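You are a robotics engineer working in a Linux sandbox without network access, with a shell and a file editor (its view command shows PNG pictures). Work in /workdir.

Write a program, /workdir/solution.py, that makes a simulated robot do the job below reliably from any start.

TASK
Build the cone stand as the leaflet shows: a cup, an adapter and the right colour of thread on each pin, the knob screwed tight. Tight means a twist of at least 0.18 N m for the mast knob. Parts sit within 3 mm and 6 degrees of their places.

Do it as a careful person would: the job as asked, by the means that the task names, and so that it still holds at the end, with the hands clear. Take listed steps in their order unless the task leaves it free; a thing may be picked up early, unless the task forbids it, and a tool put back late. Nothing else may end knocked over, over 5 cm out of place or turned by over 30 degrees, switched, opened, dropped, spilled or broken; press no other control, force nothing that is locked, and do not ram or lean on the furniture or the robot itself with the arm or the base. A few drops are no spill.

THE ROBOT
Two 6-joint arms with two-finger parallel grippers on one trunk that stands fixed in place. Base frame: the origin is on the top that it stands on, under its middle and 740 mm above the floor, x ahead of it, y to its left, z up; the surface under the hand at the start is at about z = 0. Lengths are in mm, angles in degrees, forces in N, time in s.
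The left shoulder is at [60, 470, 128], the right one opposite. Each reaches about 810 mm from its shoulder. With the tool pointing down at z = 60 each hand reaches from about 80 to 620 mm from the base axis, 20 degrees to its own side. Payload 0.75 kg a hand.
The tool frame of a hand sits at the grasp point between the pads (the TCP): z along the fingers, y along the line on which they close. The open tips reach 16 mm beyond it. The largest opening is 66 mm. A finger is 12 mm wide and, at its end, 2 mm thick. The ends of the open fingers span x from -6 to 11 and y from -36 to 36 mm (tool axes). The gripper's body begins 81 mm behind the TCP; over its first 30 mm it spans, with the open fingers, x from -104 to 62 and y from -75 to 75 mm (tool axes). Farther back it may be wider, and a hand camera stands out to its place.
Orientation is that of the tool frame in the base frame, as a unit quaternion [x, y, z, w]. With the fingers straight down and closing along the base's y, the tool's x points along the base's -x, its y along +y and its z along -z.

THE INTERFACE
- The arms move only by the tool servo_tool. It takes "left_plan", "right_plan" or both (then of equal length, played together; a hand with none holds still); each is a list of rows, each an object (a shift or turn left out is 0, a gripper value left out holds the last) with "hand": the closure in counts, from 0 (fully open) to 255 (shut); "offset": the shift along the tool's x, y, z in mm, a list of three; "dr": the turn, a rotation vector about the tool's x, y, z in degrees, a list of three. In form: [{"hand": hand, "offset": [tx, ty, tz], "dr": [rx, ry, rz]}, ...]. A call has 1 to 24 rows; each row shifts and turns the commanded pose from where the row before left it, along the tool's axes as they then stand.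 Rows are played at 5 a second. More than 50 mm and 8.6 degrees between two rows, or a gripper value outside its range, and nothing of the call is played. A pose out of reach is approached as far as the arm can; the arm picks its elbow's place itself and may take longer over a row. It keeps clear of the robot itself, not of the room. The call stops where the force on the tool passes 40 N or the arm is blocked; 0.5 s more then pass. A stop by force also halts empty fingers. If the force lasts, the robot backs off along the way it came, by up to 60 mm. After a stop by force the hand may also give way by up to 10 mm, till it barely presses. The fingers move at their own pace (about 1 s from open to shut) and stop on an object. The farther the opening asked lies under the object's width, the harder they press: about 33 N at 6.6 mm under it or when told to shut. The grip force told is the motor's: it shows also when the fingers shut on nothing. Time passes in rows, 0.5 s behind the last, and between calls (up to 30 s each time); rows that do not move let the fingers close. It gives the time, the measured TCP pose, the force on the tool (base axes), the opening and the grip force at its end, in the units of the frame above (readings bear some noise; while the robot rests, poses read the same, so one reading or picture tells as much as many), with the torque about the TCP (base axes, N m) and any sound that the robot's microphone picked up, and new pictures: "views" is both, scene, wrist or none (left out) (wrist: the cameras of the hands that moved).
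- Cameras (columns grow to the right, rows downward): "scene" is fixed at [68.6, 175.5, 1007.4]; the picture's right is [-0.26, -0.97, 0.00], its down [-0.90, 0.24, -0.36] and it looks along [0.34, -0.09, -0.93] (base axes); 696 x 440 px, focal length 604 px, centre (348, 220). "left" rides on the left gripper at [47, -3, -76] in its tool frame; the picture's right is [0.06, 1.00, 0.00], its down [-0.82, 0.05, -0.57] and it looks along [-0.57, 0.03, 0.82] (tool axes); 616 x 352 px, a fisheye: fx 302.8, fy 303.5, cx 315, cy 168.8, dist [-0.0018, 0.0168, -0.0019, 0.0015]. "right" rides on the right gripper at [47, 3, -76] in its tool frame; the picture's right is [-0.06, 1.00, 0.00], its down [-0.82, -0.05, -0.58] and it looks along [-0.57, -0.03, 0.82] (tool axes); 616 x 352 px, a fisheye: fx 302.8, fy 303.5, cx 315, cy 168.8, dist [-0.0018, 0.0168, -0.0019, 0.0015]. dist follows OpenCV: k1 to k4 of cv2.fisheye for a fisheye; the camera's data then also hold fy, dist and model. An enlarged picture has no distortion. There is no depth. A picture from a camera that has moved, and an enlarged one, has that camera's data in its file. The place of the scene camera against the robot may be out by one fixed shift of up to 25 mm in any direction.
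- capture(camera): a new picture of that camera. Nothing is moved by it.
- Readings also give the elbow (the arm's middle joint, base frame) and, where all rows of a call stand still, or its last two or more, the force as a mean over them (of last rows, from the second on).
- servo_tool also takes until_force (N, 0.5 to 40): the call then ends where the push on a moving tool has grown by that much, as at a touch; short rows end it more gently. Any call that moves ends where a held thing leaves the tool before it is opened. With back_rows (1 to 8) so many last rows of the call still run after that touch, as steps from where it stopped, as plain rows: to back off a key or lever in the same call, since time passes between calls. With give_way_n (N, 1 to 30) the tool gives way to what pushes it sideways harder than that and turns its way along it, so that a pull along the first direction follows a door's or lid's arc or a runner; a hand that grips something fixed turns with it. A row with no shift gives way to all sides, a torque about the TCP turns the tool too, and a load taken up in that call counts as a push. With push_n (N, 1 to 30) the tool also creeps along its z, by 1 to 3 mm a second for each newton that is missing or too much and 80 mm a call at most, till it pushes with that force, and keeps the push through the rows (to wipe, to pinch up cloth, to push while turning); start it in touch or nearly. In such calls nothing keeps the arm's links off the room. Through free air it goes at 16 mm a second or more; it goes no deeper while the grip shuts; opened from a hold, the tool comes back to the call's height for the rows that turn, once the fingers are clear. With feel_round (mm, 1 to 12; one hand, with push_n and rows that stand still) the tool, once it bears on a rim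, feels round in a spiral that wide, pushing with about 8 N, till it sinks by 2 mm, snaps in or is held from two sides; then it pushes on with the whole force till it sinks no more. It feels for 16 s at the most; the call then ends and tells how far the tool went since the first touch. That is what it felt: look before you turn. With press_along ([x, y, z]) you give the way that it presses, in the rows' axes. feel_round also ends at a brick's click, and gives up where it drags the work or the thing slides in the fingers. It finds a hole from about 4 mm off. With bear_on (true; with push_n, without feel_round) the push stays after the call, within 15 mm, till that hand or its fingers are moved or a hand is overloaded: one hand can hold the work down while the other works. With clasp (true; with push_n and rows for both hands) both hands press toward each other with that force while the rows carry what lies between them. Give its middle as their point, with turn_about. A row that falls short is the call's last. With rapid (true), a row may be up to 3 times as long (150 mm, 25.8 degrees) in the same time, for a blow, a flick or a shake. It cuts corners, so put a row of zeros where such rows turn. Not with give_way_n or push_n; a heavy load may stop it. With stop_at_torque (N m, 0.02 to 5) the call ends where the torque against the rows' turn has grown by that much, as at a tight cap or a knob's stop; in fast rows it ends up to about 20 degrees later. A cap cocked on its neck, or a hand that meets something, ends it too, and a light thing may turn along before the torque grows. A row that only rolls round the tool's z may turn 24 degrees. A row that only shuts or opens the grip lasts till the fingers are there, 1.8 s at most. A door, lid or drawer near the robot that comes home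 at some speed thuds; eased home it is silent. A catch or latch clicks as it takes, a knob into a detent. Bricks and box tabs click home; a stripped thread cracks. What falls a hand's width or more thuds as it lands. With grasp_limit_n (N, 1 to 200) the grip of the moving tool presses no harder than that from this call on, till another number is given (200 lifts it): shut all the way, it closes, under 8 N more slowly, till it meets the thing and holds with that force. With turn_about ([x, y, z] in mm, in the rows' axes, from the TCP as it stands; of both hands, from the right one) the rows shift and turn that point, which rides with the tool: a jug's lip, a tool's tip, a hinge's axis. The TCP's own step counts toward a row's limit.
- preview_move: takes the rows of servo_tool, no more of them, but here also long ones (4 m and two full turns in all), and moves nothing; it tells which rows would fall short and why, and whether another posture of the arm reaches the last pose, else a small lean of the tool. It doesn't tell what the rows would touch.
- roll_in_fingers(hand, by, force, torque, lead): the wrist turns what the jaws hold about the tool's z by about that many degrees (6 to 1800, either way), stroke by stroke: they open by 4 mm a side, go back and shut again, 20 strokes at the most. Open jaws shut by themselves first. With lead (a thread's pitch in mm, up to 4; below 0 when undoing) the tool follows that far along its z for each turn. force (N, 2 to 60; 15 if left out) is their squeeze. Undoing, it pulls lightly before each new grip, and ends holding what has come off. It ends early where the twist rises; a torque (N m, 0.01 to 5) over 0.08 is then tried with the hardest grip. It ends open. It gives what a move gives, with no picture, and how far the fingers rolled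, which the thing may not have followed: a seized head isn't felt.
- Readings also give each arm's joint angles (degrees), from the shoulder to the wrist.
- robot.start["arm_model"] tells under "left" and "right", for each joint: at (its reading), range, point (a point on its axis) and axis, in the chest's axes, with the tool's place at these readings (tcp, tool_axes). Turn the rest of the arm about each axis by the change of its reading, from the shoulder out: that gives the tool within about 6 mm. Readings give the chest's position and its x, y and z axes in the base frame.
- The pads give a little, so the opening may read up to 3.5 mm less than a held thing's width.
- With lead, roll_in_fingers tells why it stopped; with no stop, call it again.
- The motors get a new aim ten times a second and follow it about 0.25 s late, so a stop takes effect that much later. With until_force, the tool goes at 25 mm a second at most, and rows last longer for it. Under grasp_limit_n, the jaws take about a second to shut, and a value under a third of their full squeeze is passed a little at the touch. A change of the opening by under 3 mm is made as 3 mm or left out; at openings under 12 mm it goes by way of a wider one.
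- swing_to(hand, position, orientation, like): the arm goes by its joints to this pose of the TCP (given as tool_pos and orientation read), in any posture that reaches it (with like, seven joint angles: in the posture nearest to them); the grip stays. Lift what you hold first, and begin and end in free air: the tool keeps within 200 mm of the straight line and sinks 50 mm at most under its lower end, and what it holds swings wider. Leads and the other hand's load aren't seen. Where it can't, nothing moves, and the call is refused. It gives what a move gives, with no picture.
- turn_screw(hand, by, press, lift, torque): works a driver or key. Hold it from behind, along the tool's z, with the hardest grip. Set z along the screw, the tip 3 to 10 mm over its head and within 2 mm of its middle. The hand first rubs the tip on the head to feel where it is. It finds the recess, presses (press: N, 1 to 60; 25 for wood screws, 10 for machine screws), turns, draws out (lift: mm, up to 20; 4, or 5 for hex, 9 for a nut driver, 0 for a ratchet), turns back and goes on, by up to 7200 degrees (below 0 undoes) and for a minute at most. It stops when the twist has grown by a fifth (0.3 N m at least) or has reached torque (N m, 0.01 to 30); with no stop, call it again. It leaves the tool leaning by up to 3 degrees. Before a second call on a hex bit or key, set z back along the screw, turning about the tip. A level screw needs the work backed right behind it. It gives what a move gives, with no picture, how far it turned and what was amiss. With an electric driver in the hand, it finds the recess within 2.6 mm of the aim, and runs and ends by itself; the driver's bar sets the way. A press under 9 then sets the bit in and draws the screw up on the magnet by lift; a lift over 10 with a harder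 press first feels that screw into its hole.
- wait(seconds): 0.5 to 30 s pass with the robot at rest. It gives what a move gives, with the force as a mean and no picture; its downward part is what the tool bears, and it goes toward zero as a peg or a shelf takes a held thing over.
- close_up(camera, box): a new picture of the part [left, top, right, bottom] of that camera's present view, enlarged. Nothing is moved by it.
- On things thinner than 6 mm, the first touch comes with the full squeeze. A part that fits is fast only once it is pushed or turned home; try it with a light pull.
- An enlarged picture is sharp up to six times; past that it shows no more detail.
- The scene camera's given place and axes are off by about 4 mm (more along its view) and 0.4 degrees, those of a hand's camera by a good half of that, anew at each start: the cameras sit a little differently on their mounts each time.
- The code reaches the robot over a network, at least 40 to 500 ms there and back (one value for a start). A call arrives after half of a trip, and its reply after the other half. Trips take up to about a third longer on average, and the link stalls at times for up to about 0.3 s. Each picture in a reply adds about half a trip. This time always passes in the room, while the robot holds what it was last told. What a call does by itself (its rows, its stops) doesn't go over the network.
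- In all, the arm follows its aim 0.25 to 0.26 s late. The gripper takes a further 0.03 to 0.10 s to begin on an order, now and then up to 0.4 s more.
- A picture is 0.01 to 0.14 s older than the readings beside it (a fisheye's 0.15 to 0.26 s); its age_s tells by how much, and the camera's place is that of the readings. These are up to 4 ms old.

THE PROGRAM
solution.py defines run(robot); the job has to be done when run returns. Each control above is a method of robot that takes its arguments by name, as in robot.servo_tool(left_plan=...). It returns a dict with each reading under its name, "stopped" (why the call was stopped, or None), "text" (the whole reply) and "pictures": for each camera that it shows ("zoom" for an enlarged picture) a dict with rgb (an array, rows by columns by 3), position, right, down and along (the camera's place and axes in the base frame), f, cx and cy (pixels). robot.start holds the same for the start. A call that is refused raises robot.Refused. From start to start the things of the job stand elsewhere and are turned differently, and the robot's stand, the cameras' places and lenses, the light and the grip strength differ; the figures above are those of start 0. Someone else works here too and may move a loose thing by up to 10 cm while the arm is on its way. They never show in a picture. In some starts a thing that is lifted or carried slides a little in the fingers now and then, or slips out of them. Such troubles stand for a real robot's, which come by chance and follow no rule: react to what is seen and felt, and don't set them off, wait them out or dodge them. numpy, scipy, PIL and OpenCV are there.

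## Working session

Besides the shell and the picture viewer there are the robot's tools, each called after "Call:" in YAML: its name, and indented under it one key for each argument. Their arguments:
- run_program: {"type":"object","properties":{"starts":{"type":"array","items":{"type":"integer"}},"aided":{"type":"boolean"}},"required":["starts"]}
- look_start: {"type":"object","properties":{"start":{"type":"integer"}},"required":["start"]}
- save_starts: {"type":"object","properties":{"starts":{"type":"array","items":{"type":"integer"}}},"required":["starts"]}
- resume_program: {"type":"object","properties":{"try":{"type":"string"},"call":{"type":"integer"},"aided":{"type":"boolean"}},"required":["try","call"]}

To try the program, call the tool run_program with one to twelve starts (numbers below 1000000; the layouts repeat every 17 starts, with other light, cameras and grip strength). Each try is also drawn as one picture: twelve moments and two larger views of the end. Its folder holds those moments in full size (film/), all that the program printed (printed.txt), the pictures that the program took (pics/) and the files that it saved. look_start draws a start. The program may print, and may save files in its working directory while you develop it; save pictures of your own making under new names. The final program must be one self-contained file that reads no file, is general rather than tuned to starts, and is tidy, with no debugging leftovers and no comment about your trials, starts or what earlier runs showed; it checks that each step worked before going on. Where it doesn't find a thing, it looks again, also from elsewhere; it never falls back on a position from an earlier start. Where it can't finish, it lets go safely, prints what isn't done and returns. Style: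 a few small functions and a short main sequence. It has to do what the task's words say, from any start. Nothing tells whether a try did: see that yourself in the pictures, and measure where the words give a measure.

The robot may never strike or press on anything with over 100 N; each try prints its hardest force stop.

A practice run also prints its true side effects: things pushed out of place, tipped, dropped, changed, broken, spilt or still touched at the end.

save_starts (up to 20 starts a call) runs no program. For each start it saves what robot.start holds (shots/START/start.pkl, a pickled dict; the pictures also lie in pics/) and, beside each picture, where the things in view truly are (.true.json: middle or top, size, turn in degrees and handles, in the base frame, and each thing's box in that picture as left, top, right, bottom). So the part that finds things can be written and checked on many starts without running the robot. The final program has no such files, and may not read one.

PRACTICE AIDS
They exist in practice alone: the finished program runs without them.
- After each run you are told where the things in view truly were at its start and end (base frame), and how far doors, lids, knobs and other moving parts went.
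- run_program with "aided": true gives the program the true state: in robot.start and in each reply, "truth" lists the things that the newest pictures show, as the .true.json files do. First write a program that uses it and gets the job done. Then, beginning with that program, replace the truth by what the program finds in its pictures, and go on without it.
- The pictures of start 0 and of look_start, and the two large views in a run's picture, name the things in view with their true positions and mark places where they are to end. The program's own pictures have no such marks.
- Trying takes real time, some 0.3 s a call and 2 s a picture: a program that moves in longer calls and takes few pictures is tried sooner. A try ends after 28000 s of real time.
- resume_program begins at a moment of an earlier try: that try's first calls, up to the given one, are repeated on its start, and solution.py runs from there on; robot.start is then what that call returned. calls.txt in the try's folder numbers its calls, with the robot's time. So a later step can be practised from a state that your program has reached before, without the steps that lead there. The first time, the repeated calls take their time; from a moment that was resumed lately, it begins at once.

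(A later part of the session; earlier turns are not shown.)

View /tmp/m0.png

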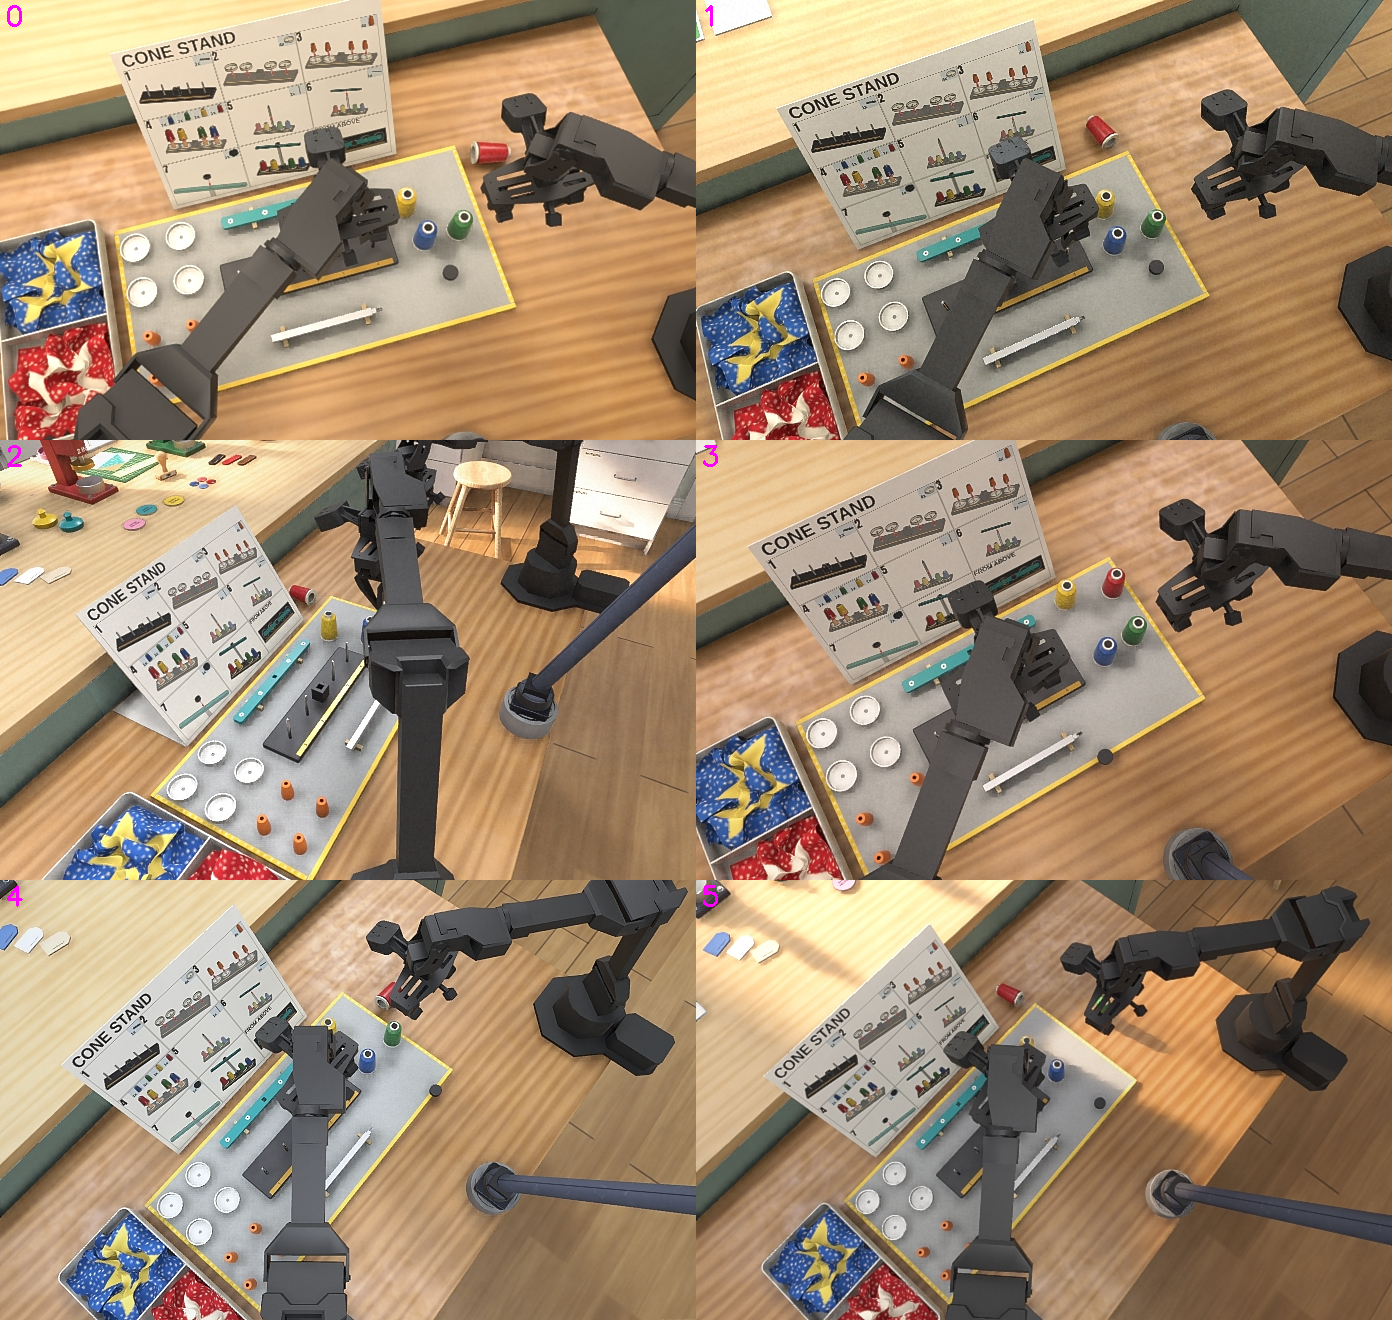

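View /tmp/m1.png

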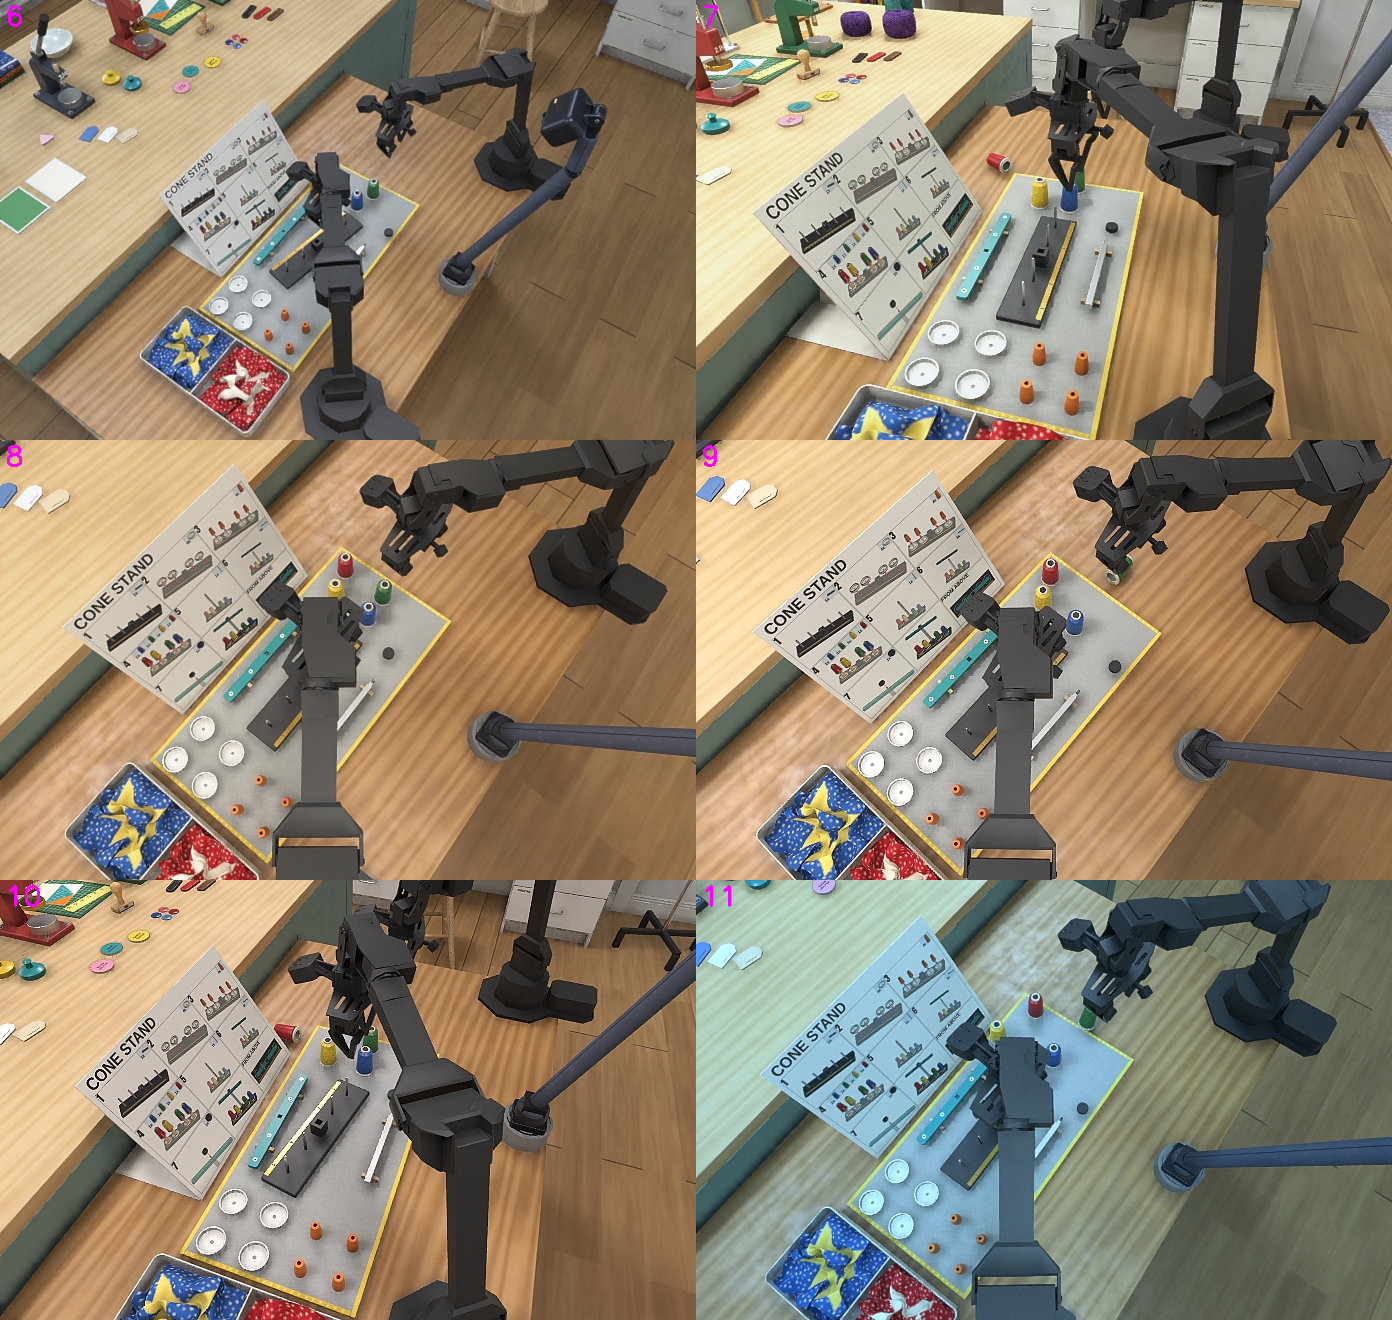

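View /tmp/m2.png

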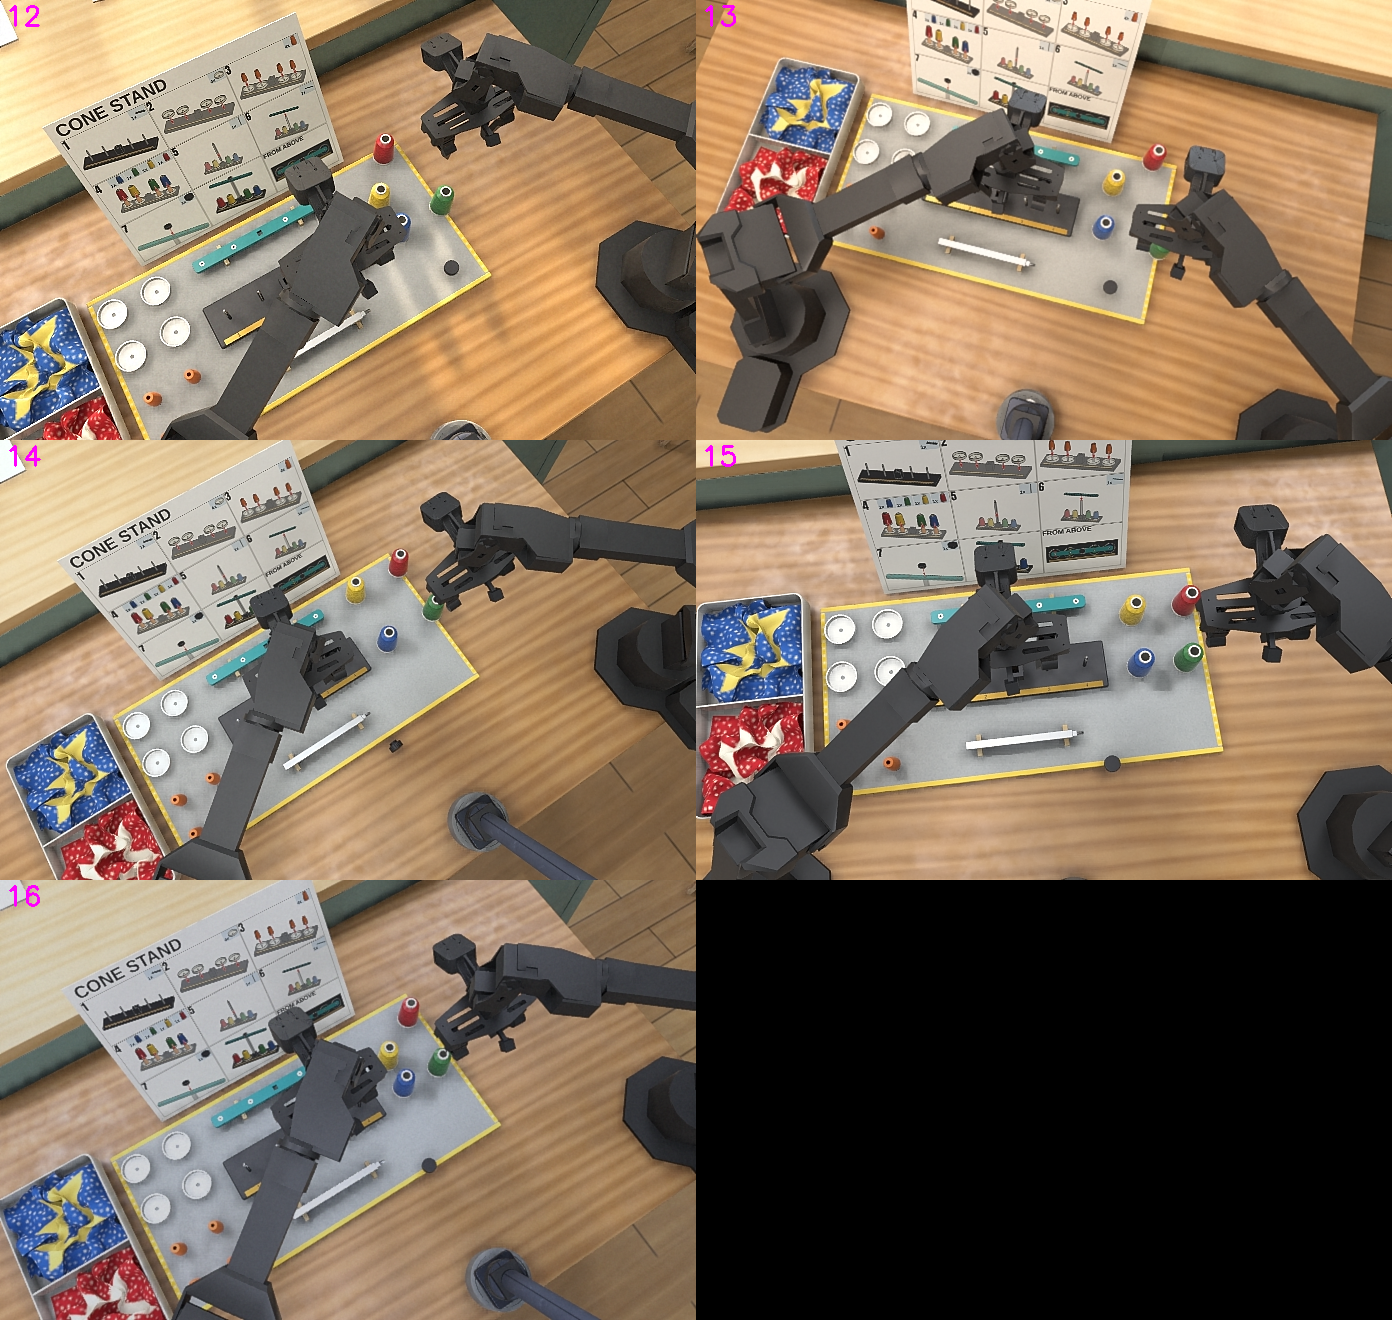

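```bash
cd /workdir; cat > /tmp/tab.py <<'E'
import json,sys,pickle
from collections import defaultdict
T=defaultdict(list)
for i in map(int,sys.argv[1:]):
    seen={}
    for c in ('scene','left','right'):
        for t in json.load(open(f'shots/{i}/pics/000_{c}.true.json'))['things']:
            seen[(t['name'],tuple(t['centre']))]=t
    for (n,c),t in seen.items(): T[n].append((i,t))
for n,l in T.items():
    print(n)
    if n in('spool cup','cone adapter'):
        by=defaultdict(list)
        for i,t in l: by[i].append((t['centre'],t['tilt']))
        for i,v in by.items(): print('  ',i,v)
    else:
        for i,t in l: print('  ',i,{k:v for k,v in t.items() if k not in('name','box')})
E
python3 /tmp/tab.py $(seq 0 16) | sed 's/\.0//g'
```

```text
cone stand base
   0 {'centre': [377, 150, 42], 'size': [300, 80, 68], 'yaw': -90, 'tilt': 0, 'foot_top_z': [8, 76]}
   1 {'centre': [377, 150, 42], 'size': [300, 80, 68], 'yaw': -90, 'tilt': 0, 'foot_top_z': [8, 76]}
   2 {'centre': [377, 150, 42], 'size': [300, 80, 68], 'yaw': -90, 'tilt': 0, 'foot_top_z': [8, 76]}
   3 {'centre': [377, 150, 42], 'size': [300, 80, 68], 'yaw': -90, 'tilt': 0, 'foot_top_z': [8, 76]}
   4 {'centre': [377, 150, 42], 'size': [300, 80, 68], 'yaw': -90, 'tilt': 0, 'foot_top_z': [8, 76]}
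   5 {'centre': [377, 150, 42], 'size': [300, 80, 68], 'yaw': -90, 'tilt': 0, 'foot_top_z': [8, 76]}
   6 {'centre': [376, 137, 42], 'size': [300, 80, 68], 'yaw': 79, 'tilt': 0, 'foot_top_z': [8, 76]}
   7 {'centre': [377, 150, 42], 'size': [300, 80, 68], 'yaw': -90, 'tilt': 0, 'foot_top_z': [8, 76]}
   8 {'centre': [377, 150, 42], 'size': [300, 80, 68], 'yaw': -90, 'tilt': 0, 'foot_top_z': [8, 76]}
   9 {'centre': [377, 150, 42], 'size': [300, 80, 68], 'yaw': -90, 'tilt': 0, 'foot_top_z': [8, 76]}
   10 {'centre': [397, 154, 42], 'size': [300, 80, 68], 'yaw': 80, 'tilt': 0, 'foot_top_z': [8, 76]}
   11 {'centre': [377, 150, 42], 'size': [300, 80, 68], 'yaw': -90, 'tilt': 0, 'foot_top_z': [8, 76]}
   12 {'centre': [377, 100, 42], 'size': [300, 80, 68], 'yaw': -90, 'tilt': 0, 'foot_top_z': [8, 76]}
   13 {'centre': [377, 150, 42], 'size': [300, 80, 68], 'yaw': -90, 'tilt': 0, 'foot_top_z': [8, 76]}
   14 {'centre': [377, 150, 42], 'size': [300, 80, 68], 'yaw': -90, 'tilt': 0, 'foot_top_z': [8, 76]}
   15 {'centre': [377, 50, 42], 'size': [300, 80, 68], 'yaw': -90, 'tilt': 0, 'foot_top_z': [8, 76]}
   16 {'centre': [377, 150, 42], 'size': [300, 80, 68], 'yaw': -90, 'tilt': 0, 'foot_top_z': [8, 76]}
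spool cup
   0 [([487, 355, 14], 0), ([405, 355, 14], 0), ([487, 435, 14], 0), ([405, 435, 14], 0)]
   1 [([487, 355, 14], 0), ([405, 355, 14], 0), ([487, 435, 14], 0), ([405, 435, 14], 0)]
   2 [([487, 355, 14], 0), ([405, 355, 14], 0), ([487, 435, 14], 0), ([405, 435, 14], 0)]
   3 [([487, 355, 14], 0), ([405, 355, 14], 0), ([487, 435, 14], 0), ([405, 435, 14], 0)]
   4 [([487, 355, 14], 0), ([405, 355, 14], 0), ([487, 435, 14], 0), ([405, 435, 14], 0)]
   5 [([487, 355, 14], 0), ([405, 355, 14], 0), ([487, 435, 14], 0), ([405, 435, 14], 0)]
   6 [([487, 355, 14], 0), ([405, 355, 14], 0), ([487, 435, 14], 0), ([405, 435, 14], 0)]
   7 [([487, 355, 14], 0), ([405, 355, 14], 0), ([487, 435, 14], 0), ([405, 435, 14], 0)]
   8 [([487, 355, 14], 0), ([405, 355, 14], 0), ([487, 435, 14], 0), ([405, 435, 14], 0)]
   9 [([487, 355, 14], 0), ([405, 355, 14], 0), ([487, 435, 14], 0), ([405, 435, 14], 0)]
   10 [([487, 355, 14], 0), ([405, 355, 14], 0), ([487, 435, 14], 0), ([405, 435, 14], 0)]
   11 [([487, 355, 14], 0), ([405, 355, 14], 0), ([487, 435, 14], 0), ([405, 435, 14], 0)]
   12 [([487, 305, 14], 0), ([405, 305, 14], 0), ([487, 385, 14], 0), ([405, 385, 14], 0)]
   13 [([487, 355, 14], 0), ([405, 355, 14], 0), ([487, 435, 14], 0), ([405, 435, 14], 0)]
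   14 [([487, 355, 14], 0), ([405, 355, 14], 0), ([487, 435, 14], 0), ([405, 435, 14], 0)]
   15 [([487, 255, 14], 0), ([405, 255, 14], 0), ([487, 335, 14], 0), ([405, 335, 14], 0)]
   16 [([487, 355, 14], 0), ([405, 355, 14], 0), ([487, 435, 14], 0), ([405, 435, 14], 0)]
cone adapter
   0 [([322, 360, 26], 0), ([254, 360, 26], 0), ([322, 430, 26], 0), ([254, 430, 26], 0)]
   1 [([322, 360, 26], 0), ([254, 360, 26], 0), ([322, 430, 26], 0), ([254, 430, 26], 0)]
   2 [([322, 360, 26], 0), ([254, 360, 26], 0), ([322, 430, 26], 0), ([254, 430, 26], 0)]
   3 [([337, 328, 26], 0), ([254, 360, 26], 0), ([322, 430, 26], 0), ([254, 430, 26], 0)]
   4 [([322, 360, 26], 0), ([254, 360, 26], 0), ([322, 430, 26], 0), ([260, 443, 26], 0)]
   5 [([322, 360, 26], 0), ([254, 360, 26], 0), ([322, 430, 26], 0), ([254, 430, 26], 0)]
   6 [([322, 360, 26], 0), ([254, 360, 26], 0), ([322, 430, 26], 0), ([254, 430, 26], 0)]
   7 [([322, 360, 26], 0), ([254, 360, 26], 0), ([322, 430, 26], 0), ([254, 430, 26], 0)]
   8 [([322, 360, 26], 0), ([254, 360, 26], 0), ([322, 430, 26], 0), ([254, 430, 26], 0)]
   9 [([322, 360, 26], 0), ([254, 360, 26], 0), ([322, 430, 26], 0), ([254, 430, 26], 0)]
   10 [([322, 360, 26], 0), ([254, 360, 26], 0), ([322, 430, 26], 0), ([254, 430, 26], 0)]
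   11 [([322, 360, 26], 0), ([254, 360, 26], 0), ([322, 430, 26], 0), ([254, 430, 26], 0)]
   12 [([322, 310, 26], 0), ([254, 310, 26], 0), ([322, 380, 26], 0), ([254, 380, 26], 0)]
   13 [([322, 360, 26], 0), ([254, 360, 26], 0), ([322, 430, 26], 0), ([254, 430, 26], 0)]
   14 [([322, 360, 26], 0), ([254, 360, 26], 0), ([322, 430, 26], 0), ([254, 430, 26], 0)]
   15 [([322, 260, 26], 0), ([254, 260, 26], 0), ([322, 330, 26], 0), ([254, 330, 26], 0)]
   16 [([322, 360, 26], 0), ([254, 360, 26], 0), ([322, 430, 26], 0), ([254, 430, 26], 0)]
red embroidery cone
   0 {'centre': [495, -225, 17], 'size': [41, 39, 66], 'yaw': 168, 'tilt': 95, 'foot_top_z': [-5, 40]}
   1 {'centre': [589, -136, 17], 'size': [41, 39, 66], 'yaw': 97, 'tilt': 95, 'foot_top_z': [-13, 48]}
   2 {'centre': [595, -131, 17], 'size': [41, 39, 66], 'yaw': 67, 'tilt': 95, 'foot_top_z': [-11, 46]}
   3 {'centre': [470, -137, 41], 'size': [41, 39, 66], 'yaw': 106, 'tilt': 0, 'foot_top_z': [8, 74]}
   4 {'centre': [436, -228, 17], 'size': [41, 39, 66], 'yaw': 16, 'tilt': 95, 'foot_top_z': [-11, 46]}
   5 {'centre': [594, -142, 17], 'size': [41, 39, 66], 'yaw': -86, 'tilt': 95, 'foot_top_z': [-13, 48]}
   6 {'centre': [504, -99, 41], 'size': [41, 39, 66], 'yaw': -168, 'tilt': 0, 'foot_top_z': [8, 74]}
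   7 {'centre': [582, -193, 17], 'size': [41, 39, 66], 'yaw': -121, 'tilt': 95, 'foot_top_z': [-5, 40]}
   8 {'centre': [480, -120, 41], 'size': [41, 39, 66], 'yaw': 147, 'tilt': 0, 'foot_top_z': [8, 74]}
   9 {'centre': [486, -115, 41], 'size': [41, 39, 66], 'yaw': 118, 'tilt': 0, 'foot_top_z': [8, 74]}
   10 {'centre': [590, -107, 17], 'size': [41, 39, 66], 'yaw': -109, 'tilt': 95, 'foot_top_z': [-11, 46]}
   11 {'centre': [477, -138, 41], 'size': [41, 39, 66], 'yaw': 21, 'tilt': 0, 'foot_top_z': [8, 74]}
   12 {'centre': [514, -180, 41], 'size': [41, 39, 66], 'yaw': -160, 'tilt': 0, 'foot_top_z': [8, 74]}
   13 {'centre': [526, -120, 41], 'size': [41, 39, 66], 'yaw': 119, 'tilt': 0, 'foot_top_z': [8, 74]}
   14 {'centre': [489, -165, 41], 'size': [41, 39, 66], 'yaw': 34, 'tilt': 0, 'foot_top_z': [8, 74]}
   15 {'centre': [463, -246, 41], 'size': [41, 39, 66], 'yaw': 128, 'tilt': 0, 'foot_top_z': [8, 74]}
   16 {'centre': [482, -141, 41], 'size': [41, 39, 66], 'yaw': 150, 'tilt': 0, 'foot_top_z': [8, 74]}
yellow embroidery cone
   0 {'centre': [434, -40, 41], 'size': [41, 39, 66], 'yaw': -78, 'tilt': 0, 'foot_top_z': [8, 74]}
   1 {'centre': [438, -68, 41], 'size': [41, 39, 66], 'yaw': -166, 'tilt': 0, 'foot_top_z': [8, 74]}
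   2 {'centre': [458, -30, 41], 'size': [41, 39, 66], 'yaw': -56, 'tilt': 0, 'foot_top_z': [8, 74]}
   3 {'centre': [494, -50, 41], 'size': [41, 39, 66], 'yaw': -152, 'tilt': 0, 'foot_top_z': [8, 74]}
   4 {'centre': [480, -60, 41], 'size': [41, 39, 66], 'yaw': 161, 'tilt': 0, 'foot_top_z': [8, 74]}
   5 {'centre': [457, -55, 41], 'size': [41, 39, 66], 'yaw': 90, 'tilt': 0, 'foot_top_z': [8, 74]}
   6 {'centre': [499, -29, 41], 'size': [41, 39, 66], 'yaw': -48, 'tilt': 0, 'foot_top_z': [8, 74]}
   7 {'centre': [434, -52, 41], 'size': [41, 39, 66], 'yaw': -118, 'tilt': 0, 'foot_top_z': [8, 74]}
   8 {'centre': [457, -55, 41], 'size': [41, 39, 66], 'yaw': 90, 'tilt': 0, 'foot_top_z': [8, 74]}
   9 {'centre': [457, -55, 41], 'size': [41, 39, 66], 'yaw': 90, 'tilt': 0, 'foot_top_z': [8, 74]}
   10 {'centre': [457, -55, 41], 'size': [41, 39, 66], 'yaw': 90, 'tilt': 0, 'foot_top_z': [8, 74]}
   11 {'centre': [506, -28, 41], 'size': [41, 39, 66], 'yaw': -151, 'tilt': 0, 'foot_top_z': [8, 74]}
   12 {'centre': [432, -119, 41], 'size': [41, 39, 66], 'yaw': -62, 'tilt': 0, 'foot_top_z': [8, 74]}
   13 {'centre': [457, -55, 41], 'size': [41, 39, 66], 'yaw': 90, 'tilt': 0, 'foot_top_z': [8, 74]}
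   14 {'centre': [487, -59, 41], 'size': [41, 39, 66], 'yaw': -177, 'tilt': 0, 'foot_top_z': [8, 74]}
   15 {'centre': [457, -155, 41], 'size': [41, 39, 66], 'yaw': 90, 'tilt': 0, 'foot_top_z': [8, 74]}
   16 {'centre': [428, -59, 41], 'size': [41, 39, 66], 'yaw': -171, 'tilt': 0, 'foot_top_z': [8, 74]}
green embroidery cone
   0 {'centre': [369, -119, 41], 'size': [41, 39, 66], 'yaw': -89, 'tilt': 0, 'foot_top_z': [8, 74]}
   1 {'centre': [367, -133, 41], 'size': [41, 39, 66], 'yaw': 90, 'tilt': 0, 'foot_top_z': [8, 74]}
   2 {'centre': [367, -133, 41], 'size': [41, 39, 66], 'yaw': 90, 'tilt': 0, 'foot_top_z': [8, 74]}
   3 {'centre': [374, -120, 41], 'size': [41, 39, 66], 'yaw': -105, 'tilt': 0, 'foot_top_z': [8, 74]}
   4 {'centre': [363, -142, 41], 'size': [41, 39, 66], 'yaw': 20, 'tilt': 0, 'foot_top_z': [8, 74]}
   5 {'centre': [388, -254, 33], 'size': [41, 39, 66], 'yaw': -53, 'tilt': 0, 'foot_top_z': [0, 66]}
   6 {'centre': [351, -120, 41], 'size': [41, 39, 66], 'yaw': 110, 'tilt': 0, 'foot_top_z': [8, 74]}
   7 {'centre': [367, -133, 41], 'size': [41, 39, 66], 'yaw': 90, 'tilt': 0, 'foot_top_z': [8, 74]}
   8 {'centre': [371, -119, 41], 'size': [41, 39, 66], 'yaw': 170, 'tilt': 0, 'foot_top_z': [8, 74]}
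   9 {'centre': [379, -234, 17], 'size': [41, 39, 66], 'yaw': -3, 'tilt': 95, 'foot_top_z': [-13, 48]}
   10 {'centre': [376, -126, 41], 'size': [41, 39, 66], 'yaw': 123, 'tilt': 0, 'foot_top_z': [8, 74]}
   11 {'centre': [358, -192, 37], 'size': [41, 39, 66], 'yaw': 36, 'tilt': 14, 'foot_top_z': [-2, 75]}
   12 {'centre': [370, -215, 41], 'size': [41, 39, 66], 'yaw': -18, 'tilt': 0, 'foot_top_z': [8, 74]}
   13 {'centre': [357, -167, 41], 'size': [41, 39, 66], 'yaw': -95, 'tilt': 0, 'foot_top_z': [8, 74]}
   14 {'centre': [372, -168, 41], 'size': [41, 39, 66], 'yaw': 175, 'tilt': 0, 'foot_top_z': [8, 74]}
   15 {'centre': [367, -233, 41], 'size': [41, 39, 66], 'yaw': 90, 'tilt': 0, 'foot_top_z': [8, 74]}
   16 {'centre': [367, -133, 41], 'size': [41, 39, 66], 'yaw': 90, 'tilt': 0, 'foot_top_z': [8, 74]}
blue embroidery cone
   0 {'centre': [367, -55, 41], 'size': [41, 39, 66], 'yaw': 90, 'tilt': 0, 'foot_top_z': [8, 74]}
   1 {'centre': [367, -55, 41], 'size': [41, 39, 66], 'yaw': 90, 'tilt': 0, 'foot_top_z': [8, 74]}
   2 {'centre': [367, -55, 41], 'size': [41, 39, 66], 'yaw': 90, 'tilt': 0, 'foot_top_z': [8, 74]}
   3 {'centre': [367, -55, 41], 'size': [41, 39, 66], 'yaw': 90, 'tilt': 0, 'foot_top_z': [8, 74]}
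   4 {'centre': [367, -55, 41], 'size': [41, 39, 66], 'yaw': 90, 'tilt': 0, 'foot_top_z': [8, 74]}
   5 {'centre': [367, -55, 41], 'size': [41, 39, 66], 'yaw': 90, 'tilt': 0, 'foot_top_z': [8, 74]}
   6 {'centre': [367, -55, 41], 'size': [41, 39, 66], 'yaw': 90, 'tilt': 0, 'foot_top_z': [8, 74]}
   7 {'centre': [367, -55, 41], 'size': [41, 39, 66], 'yaw': 90, 'tilt': 0, 'foot_top_z': [8, 74]}
   8 {'centre': [367, -55, 41], 'size': [41, 39, 66], 'yaw': 90, 'tilt': 0, 'foot_top_z': [8, 74]}
   9 {'centre': [367, -55, 41], 'size': [41, 39, 66], 'yaw': 90, 'tilt': 0, 'foot_top_z': [8, 74]}
   10 {'centre': [367, -55, 41], 'size': [41, 39, 66], 'yaw': 90, 'tilt': 0, 'foot_top_z': [8, 74]}
   11 {'centre': [367, -55, 41], 'size': [41, 39, 66], 'yaw': 90, 'tilt': 0, 'foot_top_z': [8, 74]}
   12 {'centre': [364, -119, 41], 'size': [41, 39, 66], 'yaw': -27, 'tilt': 0, 'foot_top_z': [8, 74]}
   13 {'centre': [367, -55, 41], 'size': [41, 39, 66], 'yaw': 90, 'tilt': 0, 'foot_top_z': [8, 74]}
   14 {'centre': [367, -55, 41], 'size': [41, 39, 66], 'yaw': 90, 'tilt': 0, 'foot_top_z': [8, 74]}
   15 {'centre': [367, -155, 41], 'size': [41, 39, 66], 'yaw': 90, 'tilt': 0, 'foot_top_z': [8, 74]}
   16 {'centre': [367, -55, 41], 'size': [41, 39, 66], 'yaw': 90, 'tilt': 0, 'foot_top_z': [8, 74]}
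square mast
   0 {'centre': [267, 146, 24], 'size': [12, 12, 188], 'yaw': 127, 'tilt': 90, 'foot_top_z': [18, 30]}
   1 {'centre': [267, 146, 24], 'size': [12, 12, 188], 'yaw': 126, 'tilt': 90, 'foot_top_z': [18, 30]}
   2 {'centre': [267, 146, 24], 'size': [12, 12, 188], 'yaw': 129, 'tilt': 90, 'foot_top_z': [18, 30]}
   3 {'centre': [267, 146, 24], 'size': [12, 12, 188], 'yaw': 134, 'tilt': 90, 'foot_top_z': [18, 30]}
   4 {'centre': [267, 146, 24], 'size': [12, 12, 188], 'yaw': 128, 'tilt': 90, 'foot_top_z': [18, 30]}
   5 {'centre': [267, 146, 24], 'size': [12, 12, 188], 'yaw': 134, 'tilt': 90, 'foot_top_z': [18, 30]}
   6 {'centre': [267, 146, 24], 'size': [12, 12, 188], 'yaw': 123, 'tilt': 90, 'foot_top_z': [18, 30]}
   7 {'centre': [267, 146, 24], 'size': [12, 12, 188], 'yaw': 126, 'tilt': 90, 'foot_top_z': [18, 30]}
   8 {'centre': [267, 146, 24], 'size': [12, 12, 188], 'yaw': 133, 'tilt': 90, 'foot_top_z': [18, 30]}
   9 {'centre': [267, 146, 24], 'size': [12, 12, 188], 'yaw': 138, 'tilt': 90, 'foot_top_z': [18, 30]}
   10 {'centre': [267, 146, 24], 'size': [12, 12, 188], 'yaw': 167, 'tilt': 90, 'foot_top_z': [18, 30]}
   11 {'centre': [267, 146, 24], 'size': [12, 12, 188], 'yaw': 139, 'tilt': 90, 'foot_top_z': [18, 30]}
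   12 {'centre': [267, 96, 24], 'size': [12, 12, 188], 'yaw': 131, 'tilt': 90, 'foot_top_z': [18, 30]}
   13 {'centre': [267, 146, 24], 'size': [12, 12, 188], 'yaw': 134, 'tilt': 90, 'foot_top_z': [18, 30]}
   14 {'centre': [267, 146, 24], 'size': [12, 12, 188], 'yaw': 137, 'tilt': 90, 'foot_top_z': [18, 30]}
   15 {'centre': [267, 46, 24], 'size': [12, 12, 188], 'yaw': 130, 'tilt': 90, 'foot_top_z': [18, 30]}
   16 {'centre': [267, 146, 24], 'size': [12, 12, 188], 'yaw': 129, 'tilt': 90, 'foot_top_z': [18, 30]}
thread guide bar
   0 {'centre': [487, 150, 23], 'size': [258, 22, 9], 'yaw': -90, 'tilt': 0, 'foot_top_z': [18, 27]}
   1 {'centre': [487, 150, 23], 'size': [258, 22, 9], 'yaw': -90, 'tilt': 0, 'foot_top_z': [18, 27]}
   2 {'centre': [487, 150, 23], 'size': [258, 22, 9], 'yaw': -90, 'tilt': 0, 'foot_top_z': [18, 27]}
   3 {'centre': [487, 150, 23], 'size': [258, 22, 9], 'yaw': -90, 'tilt': 0, 'foot_top_z': [18, 27]}
   4 {'centre': [487, 150, 23], 'size': [258, 22, 9], 'yaw': -90, 'tilt': 0, 'foot_top_z': [18, 27]}
   5 {'centre': [487, 150, 23], 'size': [258, 22, 9], 'yaw': -90, 'tilt': 0, 'foot_top_z': [18, 27]}
   6 {'centre': [487, 150, 23], 'size': [258, 22, 9], 'yaw': -90, 'tilt': 0, 'foot_top_z': [18, 27]}
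   7 {'centre': [487, 150, 23], 'size': [258, 22, 9], 'yaw': -90, 'tilt': 0, 'foot_top_z': [18, 27]}
   8 {'centre': [487, 150, 23], 'size': [258, 22, 9], 'yaw': -90, 'tilt': 0, 'foot_top_z': [18, 27]}
   9 {'centre': [487, 150, 23], 'size': [258, 22, 9], 'yaw': -90, 'tilt': 0, 'foot_top_z': [18, 27]}
   10 {'centre': [487, 150, 23], 'size': [258, 22, 9], 'yaw': -90, 'tilt': 0, 'foot_top_z': [18, 27]}
   11 {'centre': [487, 150, 23], 'size': [258, 22, 9], 'yaw': -90, 'tilt': 0, 'foot_top_z': [18, 27]}
   12 {'centre': [487, 100, 23], 'size': [258, 22, 9], 'yaw': -90, 'tilt': 0, 'foot_top_z': [18, 27]}
   13 {'centre': [487, 150, 23], 'size': [258, 22, 9], 'yaw': -90, 'tilt': 0, 'foot_top_z': [18, 27]}
   14 {'centre': [487, 150, 23], 'size': [258, 22, 9], 'yaw': -90, 'tilt': 0, 'foot_top_z': [18, 27]}
   15 {'centre': [487, 50, 23], 'size': [258, 22, 9], 'yaw': -90, 'tilt': 0, 'foot_top_z': [18, 27]}
   16 {'centre': [487, 150, 23], 'size': [258, 22, 9], 'yaw': -90, 'tilt': 0, 'foot_top_z': [18, 27]}
mast knob
   0 {'centre': [297, -79, 16], 'size': [26, 26, 16], 'yaw': 25, 'tilt': 0, 'foot_top_z': [8, 24]}
   1 {'centre': [296, -104, 16], 'size': [26, 26, 16], 'yaw': -129, 'tilt': 0, 'foot_top_z': [8, 24]}
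   2 {'centre': [268, -92, 16], 'size': [26, 26, 16], 'yaw': 66, 'tilt': 0, 'foot_top_z': [8, 24]}
   3 {'centre': [213, 39, 16], 'size': [26, 26, 16], 'yaw': 179, 'tilt': 0, 'foot_top_z': [8, 24]}
   4 {'centre': [213, -100, 16], 'size': [26, 26, 16], 'yaw': 87, 'tilt': 0, 'foot_top_z': [8, 24]}
   5 {'centre': [244, -64, 16], 'size': [26, 26, 16], 'yaw': -122, 'tilt': 0, 'foot_top_z': [8, 24]}
   6 {'centre': [235, -22, 16], 'size': [26, 26, 16], 'yaw': 41, 'tilt': 0, 'foot_top_z': [8, 24]}
   7 {'centre': [263, 0, 16], 'size': [26, 26, 16], 'yaw': -140, 'tilt': 0, 'foot_top_z': [8, 24]}
   8 {'centre': [279, -15, 16], 'size': [26, 26, 16], 'yaw': 162, 'tilt': 0, 'foot_top_z': [8, 24]}
   9 {'centre': [243, -38, 16], 'size': [26, 26, 16], 'yaw': -167, 'tilt': 0, 'foot_top_z': [8, 24]}
   10 {'centre': [281, 5, 16], 'size': [26, 26, 16], 'yaw': 30, 'tilt': 0, 'foot_top_z': [8, 24]}
   11 {'centre': [243, 7, 16], 'size': [26, 26, 16], 'yaw': -33, 'tilt': 0, 'foot_top_z': [8, 24]}
   12 {'centre': [259, -162, 16], 'size': [26, 26, 16], 'yaw': -5, 'tilt': 0, 'foot_top_z': [8, 24]}
   13 {'centre': [263, -93, 16], 'size': [26, 26, 16], 'yaw': -35, 'tilt': 0, 'foot_top_z': [8, 24]}
   14 {'centre': [191, 46, 13], 'size': [26, 26, 16], 'yaw': 102, 'tilt': 88, 'foot_top_z': [-4, 29]}
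   15 {'centre': [213, -87, 16], 'size': [26, 26, 16], 'yaw': 170, 'tilt': 0, 'foot_top_z': [8, 24]}
   16 {'centre': [219, -11, 16], 'size': [26, 26, 16], 'yaw': -12, 'tilt': 0, 'foot_top_z': [8, 24]}
```

Call:
look_start:
  start: 10

```text
time: 0.0
left_tool_pos: [336.2, 107.4, 250.8]
left_orientation: [0.003, 1.0, 0.009, -0.007]
left_contact_force: [0.0, 0.1, 0.8]
left_ft_torque: [0.01, -0.01, -0.03]
left_grip_width: 65.9
left_finger_force: 0.2
left_joint angles: [52.7, 22.0, 0.0, 55.1, 0.1, 104.1, 52.3]
left_elbow: [161.9, 337.0, 384.2]
right_tool_pos: [318.2, -151.0, 220.5]
right_orientation: [-0.004, 1.0, -0.009, -0.007]
right_contact_force: [-0.8, 0.1, 0.0]
right_ft_torque: [0.0, 0.02, 0.0]
right_grip_width: 65.9
right_finger_force: 0.1
right_joint angles: [51.0, 10.9, 0.0, 77.5, 0.1, 93.0, 50.5]
right_elbow: [132.1, -381.0, 411.1]
chest position: [-0.0, -0.1, 128.1]
chest axes: [[1.0, 0.0, 0.0], [0.0, 1.0, 0.0], [0.0, 0.0, 1.0]]
pictures: runs/002_start10/pics/000_scene.png, runs/002_start10/pics/000_right.png, runs/002_start10/pics/000_left.png
```

View /workdir/runs/002_start10/pics/000_scene.png

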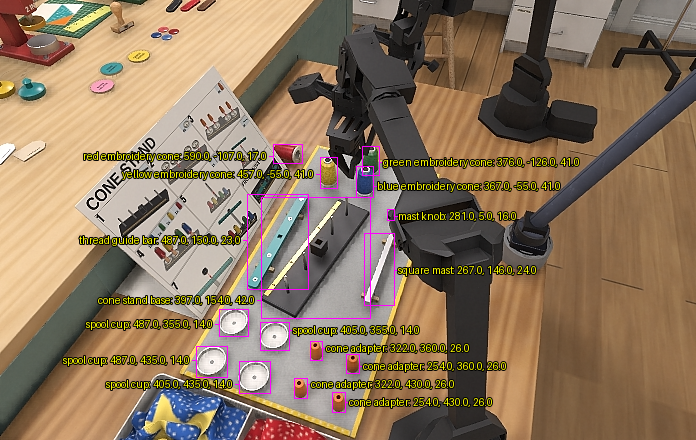

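```bash
cd /workdir; cat > solution.py <<'E'
import numpy as np, cv2
from scipy.spatial.transform import Rotation as Rot
def save(n,p): cv2.imwrite(n+'.png',p['rgb'][...,::-1])
def run(robot):
    s=robot.start
    r=robot.swing_to(hand='left',position=[200,330,300],orientation=[0,1,0,0]); print(r['text'])
    r=robot.swing_to(hand='right',position=[200,-330,300],orientation=[0,1,0,0]); print(r['text'])
    r=robot.capture(camera='scene'); print(r['text']); print(r.keys())
    for n,b in dict(all=[100,0,410,210],a=[110,40,260,135],b=[250,0,400,95],c=[120,90,270,185],d=[260,70,410,165],e=[150,130,300,225],f=[270,120,410,190],
       base=[210,190,410,320],cups=[110,210,230,320],ad=[130,300,230,400],mast=[260,290,400,360],cones=[385,130,520,290]).items():
        r=robot.close_up(camera='scene',box=b); p=r['pictures']['zoom']; print(n,r['text'],{k:(v if k!='rgb' else v.shape) for k,v in p.items()})
E
```

```text
(no output)
```

Call:
run_program:
  starts: [0]
  aided: true

```text
start 0: the program ran to its end; ended at 5 s after 15 calls; force stops 0; side effects: none; picture: runs/003_start0/film.png
truly, at the start (base frame, mm): cone stand base middle [377.0, 150.0, 42.0], turned -90.0 degrees; spool cup middle [487.0, 355.0, 14.0], turned 90.0 degrees; cone adapter middle [322.0, 360.0, 26.0], turned 90.0 degrees; red embroidery cone middle [495.0, -225.0, 17.0], turned 168.0 degrees; spool cup middle [405.0, 355.0, 14.0], turned 90.0 degrees; cone adapter middle [254.0, 360.0, 26.0], turned 90.0 degrees; yellow embroidery cone middle [434.0, -40.0, 41.0], turned -78.0 degrees; spool cup middle [487.0, 435.0, 14.0], turned 90.0 degrees; cone adapter middle [322.0, 430.0, 26.0], turned 90.0 degrees; green embroidery cone middle [369.0, -119.0, 41.0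], turned -89.0 degrees; spool cup middle [405.0, 435.0, 14.0], turned 90.0 degrees; cone adapter middle [254.0, 430.0, 26.0], turned 90.0 degrees; blue embroidery cone middle [367.0, -55.0, 41.0], turned 90.0 degrees; square mast middle [267.0, 146.0, 24.0], turned 127.0 degrees; thread guide bar middle [487.0, 150.0, 23.0], turned -90.0 degrees; mast knob middle [297.0, -79.0, 16.0], turned 25.0 degrees
truly, at the end (base frame, mm): cone stand base middle [377.0, 150.0, 42.0], turned -90.0 degrees; spool cup middle [487.0, 355.0, 14.0], turned 90.0 degrees; cone adapter middle [322.0, 360.0, 26.0], turned 90.0 degrees; red embroidery cone middle [495.0, -225.0, 17.0], turned 168.0 degrees; spool cup middle [405.0, 355.0, 14.0], turned 90.0 degrees; cone adapter middle [254.0, 360.0, 26.0], turned 90.0 degrees; yellow embroidery cone middle [434.0, -40.0, 41.0], turned -78.0 degrees; spool cup middle [487.0, 435.0, 14.0], turned 90.0 degrees; cone adapter middle [322.0, 430.0, 26.0], turned 90.0 degrees; green embroidery cone middle [369.0, -119.0, 41.0], turned -89.0 degrees; spool cup middle [405.0, 435.0, 14.0], turned 90.0 degrees; cone adapter middle [254.0, 430.0, 26.0], turned 90.0 degrees; blue embroidery cone middle [367.0, -55.0, 41.0], turned 90.0 degrees; square mast middle [267.0, 146.0, 24.0], turned 127.0 degrees; thread guide bar middle [487.0, 150.0, 23.0], turned -90.0 degrees; mast knob middle [297.0, -79.0, 16.0], turned 25.0 degrees
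 602.1, 'age_s': 0.049, 'rgb': (440, 696, 3)}
d 4.63 times; it has an f, cx and cy of its own {'position': array([  68.6,  175.5, 1007.4]), 'right': array([-0.2617, -0.9652,  0.    ]), 'down': array([-0.9019,  0.2445, -0.356 ]), 'along': array([ 0.3435, -0.0931, -0.9345]), 'f': 2799.5, 'cx': 408.2, 'cy': 694.7, 'age_s': 0.046, 'rgb': (440, 696, 3)}
e 4.63 times; it has an f, cx and cy of its own {'position': array([  68.6,  175.5, 1007.4]), 'right': array([-0.2617, -0.9652,  0.    ]), 'down': array([-0.9019,  0.2445, -0.356 ]), 'along': array([ 0.3435, -0.0931, -0.9345]), 'f': 2799.5, 'cx': 917.7, 'cy': 416.8, 'age_s': 0.02, 'rgb': (440, 696, 3)}
f 4.97 times; it has an f, cx and cy of its own {'position': array([  68.6,  175.5, 1007.4]), 'right': array([-0.2617, -0.9652,  0.    ]), 'down': array([-0.9019,  0.2445, -0.356 ]), 'along': array([ 0.3435, -0.0931, -0.9345]), 'f': 3005.0, 'cx': 387.8, 'cy': 543.1, 'age_s': 0.037, 'rgb': (440, 696, 3)}
base 3.38 times; it has an f, cx and cy of its own {'position': array([  68.6,  175.5, 1007.4]), 'right': array([-0.2617, -0.9652,  0.    ]), 'down': array([-0.9019,  0.2445, -0.356 ]), 'along': array([ 0.3435, -0.0931, -0.9345]), 'f': 2045.8, 'cx': 476.6, 'cy': 101.5, 'age_s': 0.045, 'rgb': (440, 696, 3)}
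cups 4.00 times; it has an f, cx and cy of its own {'position': array([  68.6,  175.5, 1007.4]), 'right': array([-0.2617, -0.9652,  0.    ]), 'down': array([-0.9019,  0.2445, -0.356 ]), 'along': array([ 0.3435, -0.0931, -0.9345]), 'f': 2417.8, 'cx': 1060.0, 'cy': 40.0, 'age_s': 0.042, 'rgb': (440, 696, 3)}
ad 4.40 times; it has an f, cx and cy of its own {'position': array([  68.6,  175.5, 1007.4]), 'right': array([-0.2617, -0.9652,  0.    ]), 'down': array([-0.9019,  0.2445, -0.356 ]), 'along': array([ 0.3435, -0.0931, -0.9345]), 'f': 2659.6, 'cx': 1087.2, 'cy': -352.0, 'age_s': 0.049, 'rgb': (440, 696, 3)}
mast 4.97 times; it has an f, cx and cy of its own {'position': array([  68.6,  175.5, 1007.4]), 'right': array([-0.2617, -0.9652,  0.    ]), 'down': array([-0.9019,  0.2445, -0.356 ]), 'along': array([ 0.3435, -0.0931, -0.9345]), 'f': 3005.0, 'cx': 437.5, 'cy': -302.0, 'age_s': 0.046, 'rgb': (440, 696, 3)}
cones 2.75 times; it has an f, cx and cy of its own {'position': array([  68.6,  175.5, 1007.4]), 'right': array([-0.2617, -0.9652,  0.    ]), 'down': array([-0.9019,  0.2445, -0.356 ]), 'along': array([ 0.3435, -0.0931, -0.9345]), 'f': 1662.2, 'cx': 60.6, 'cy': 247.5, 'age_s': 0.02, 'rgb': (440, 696, 3)}
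```

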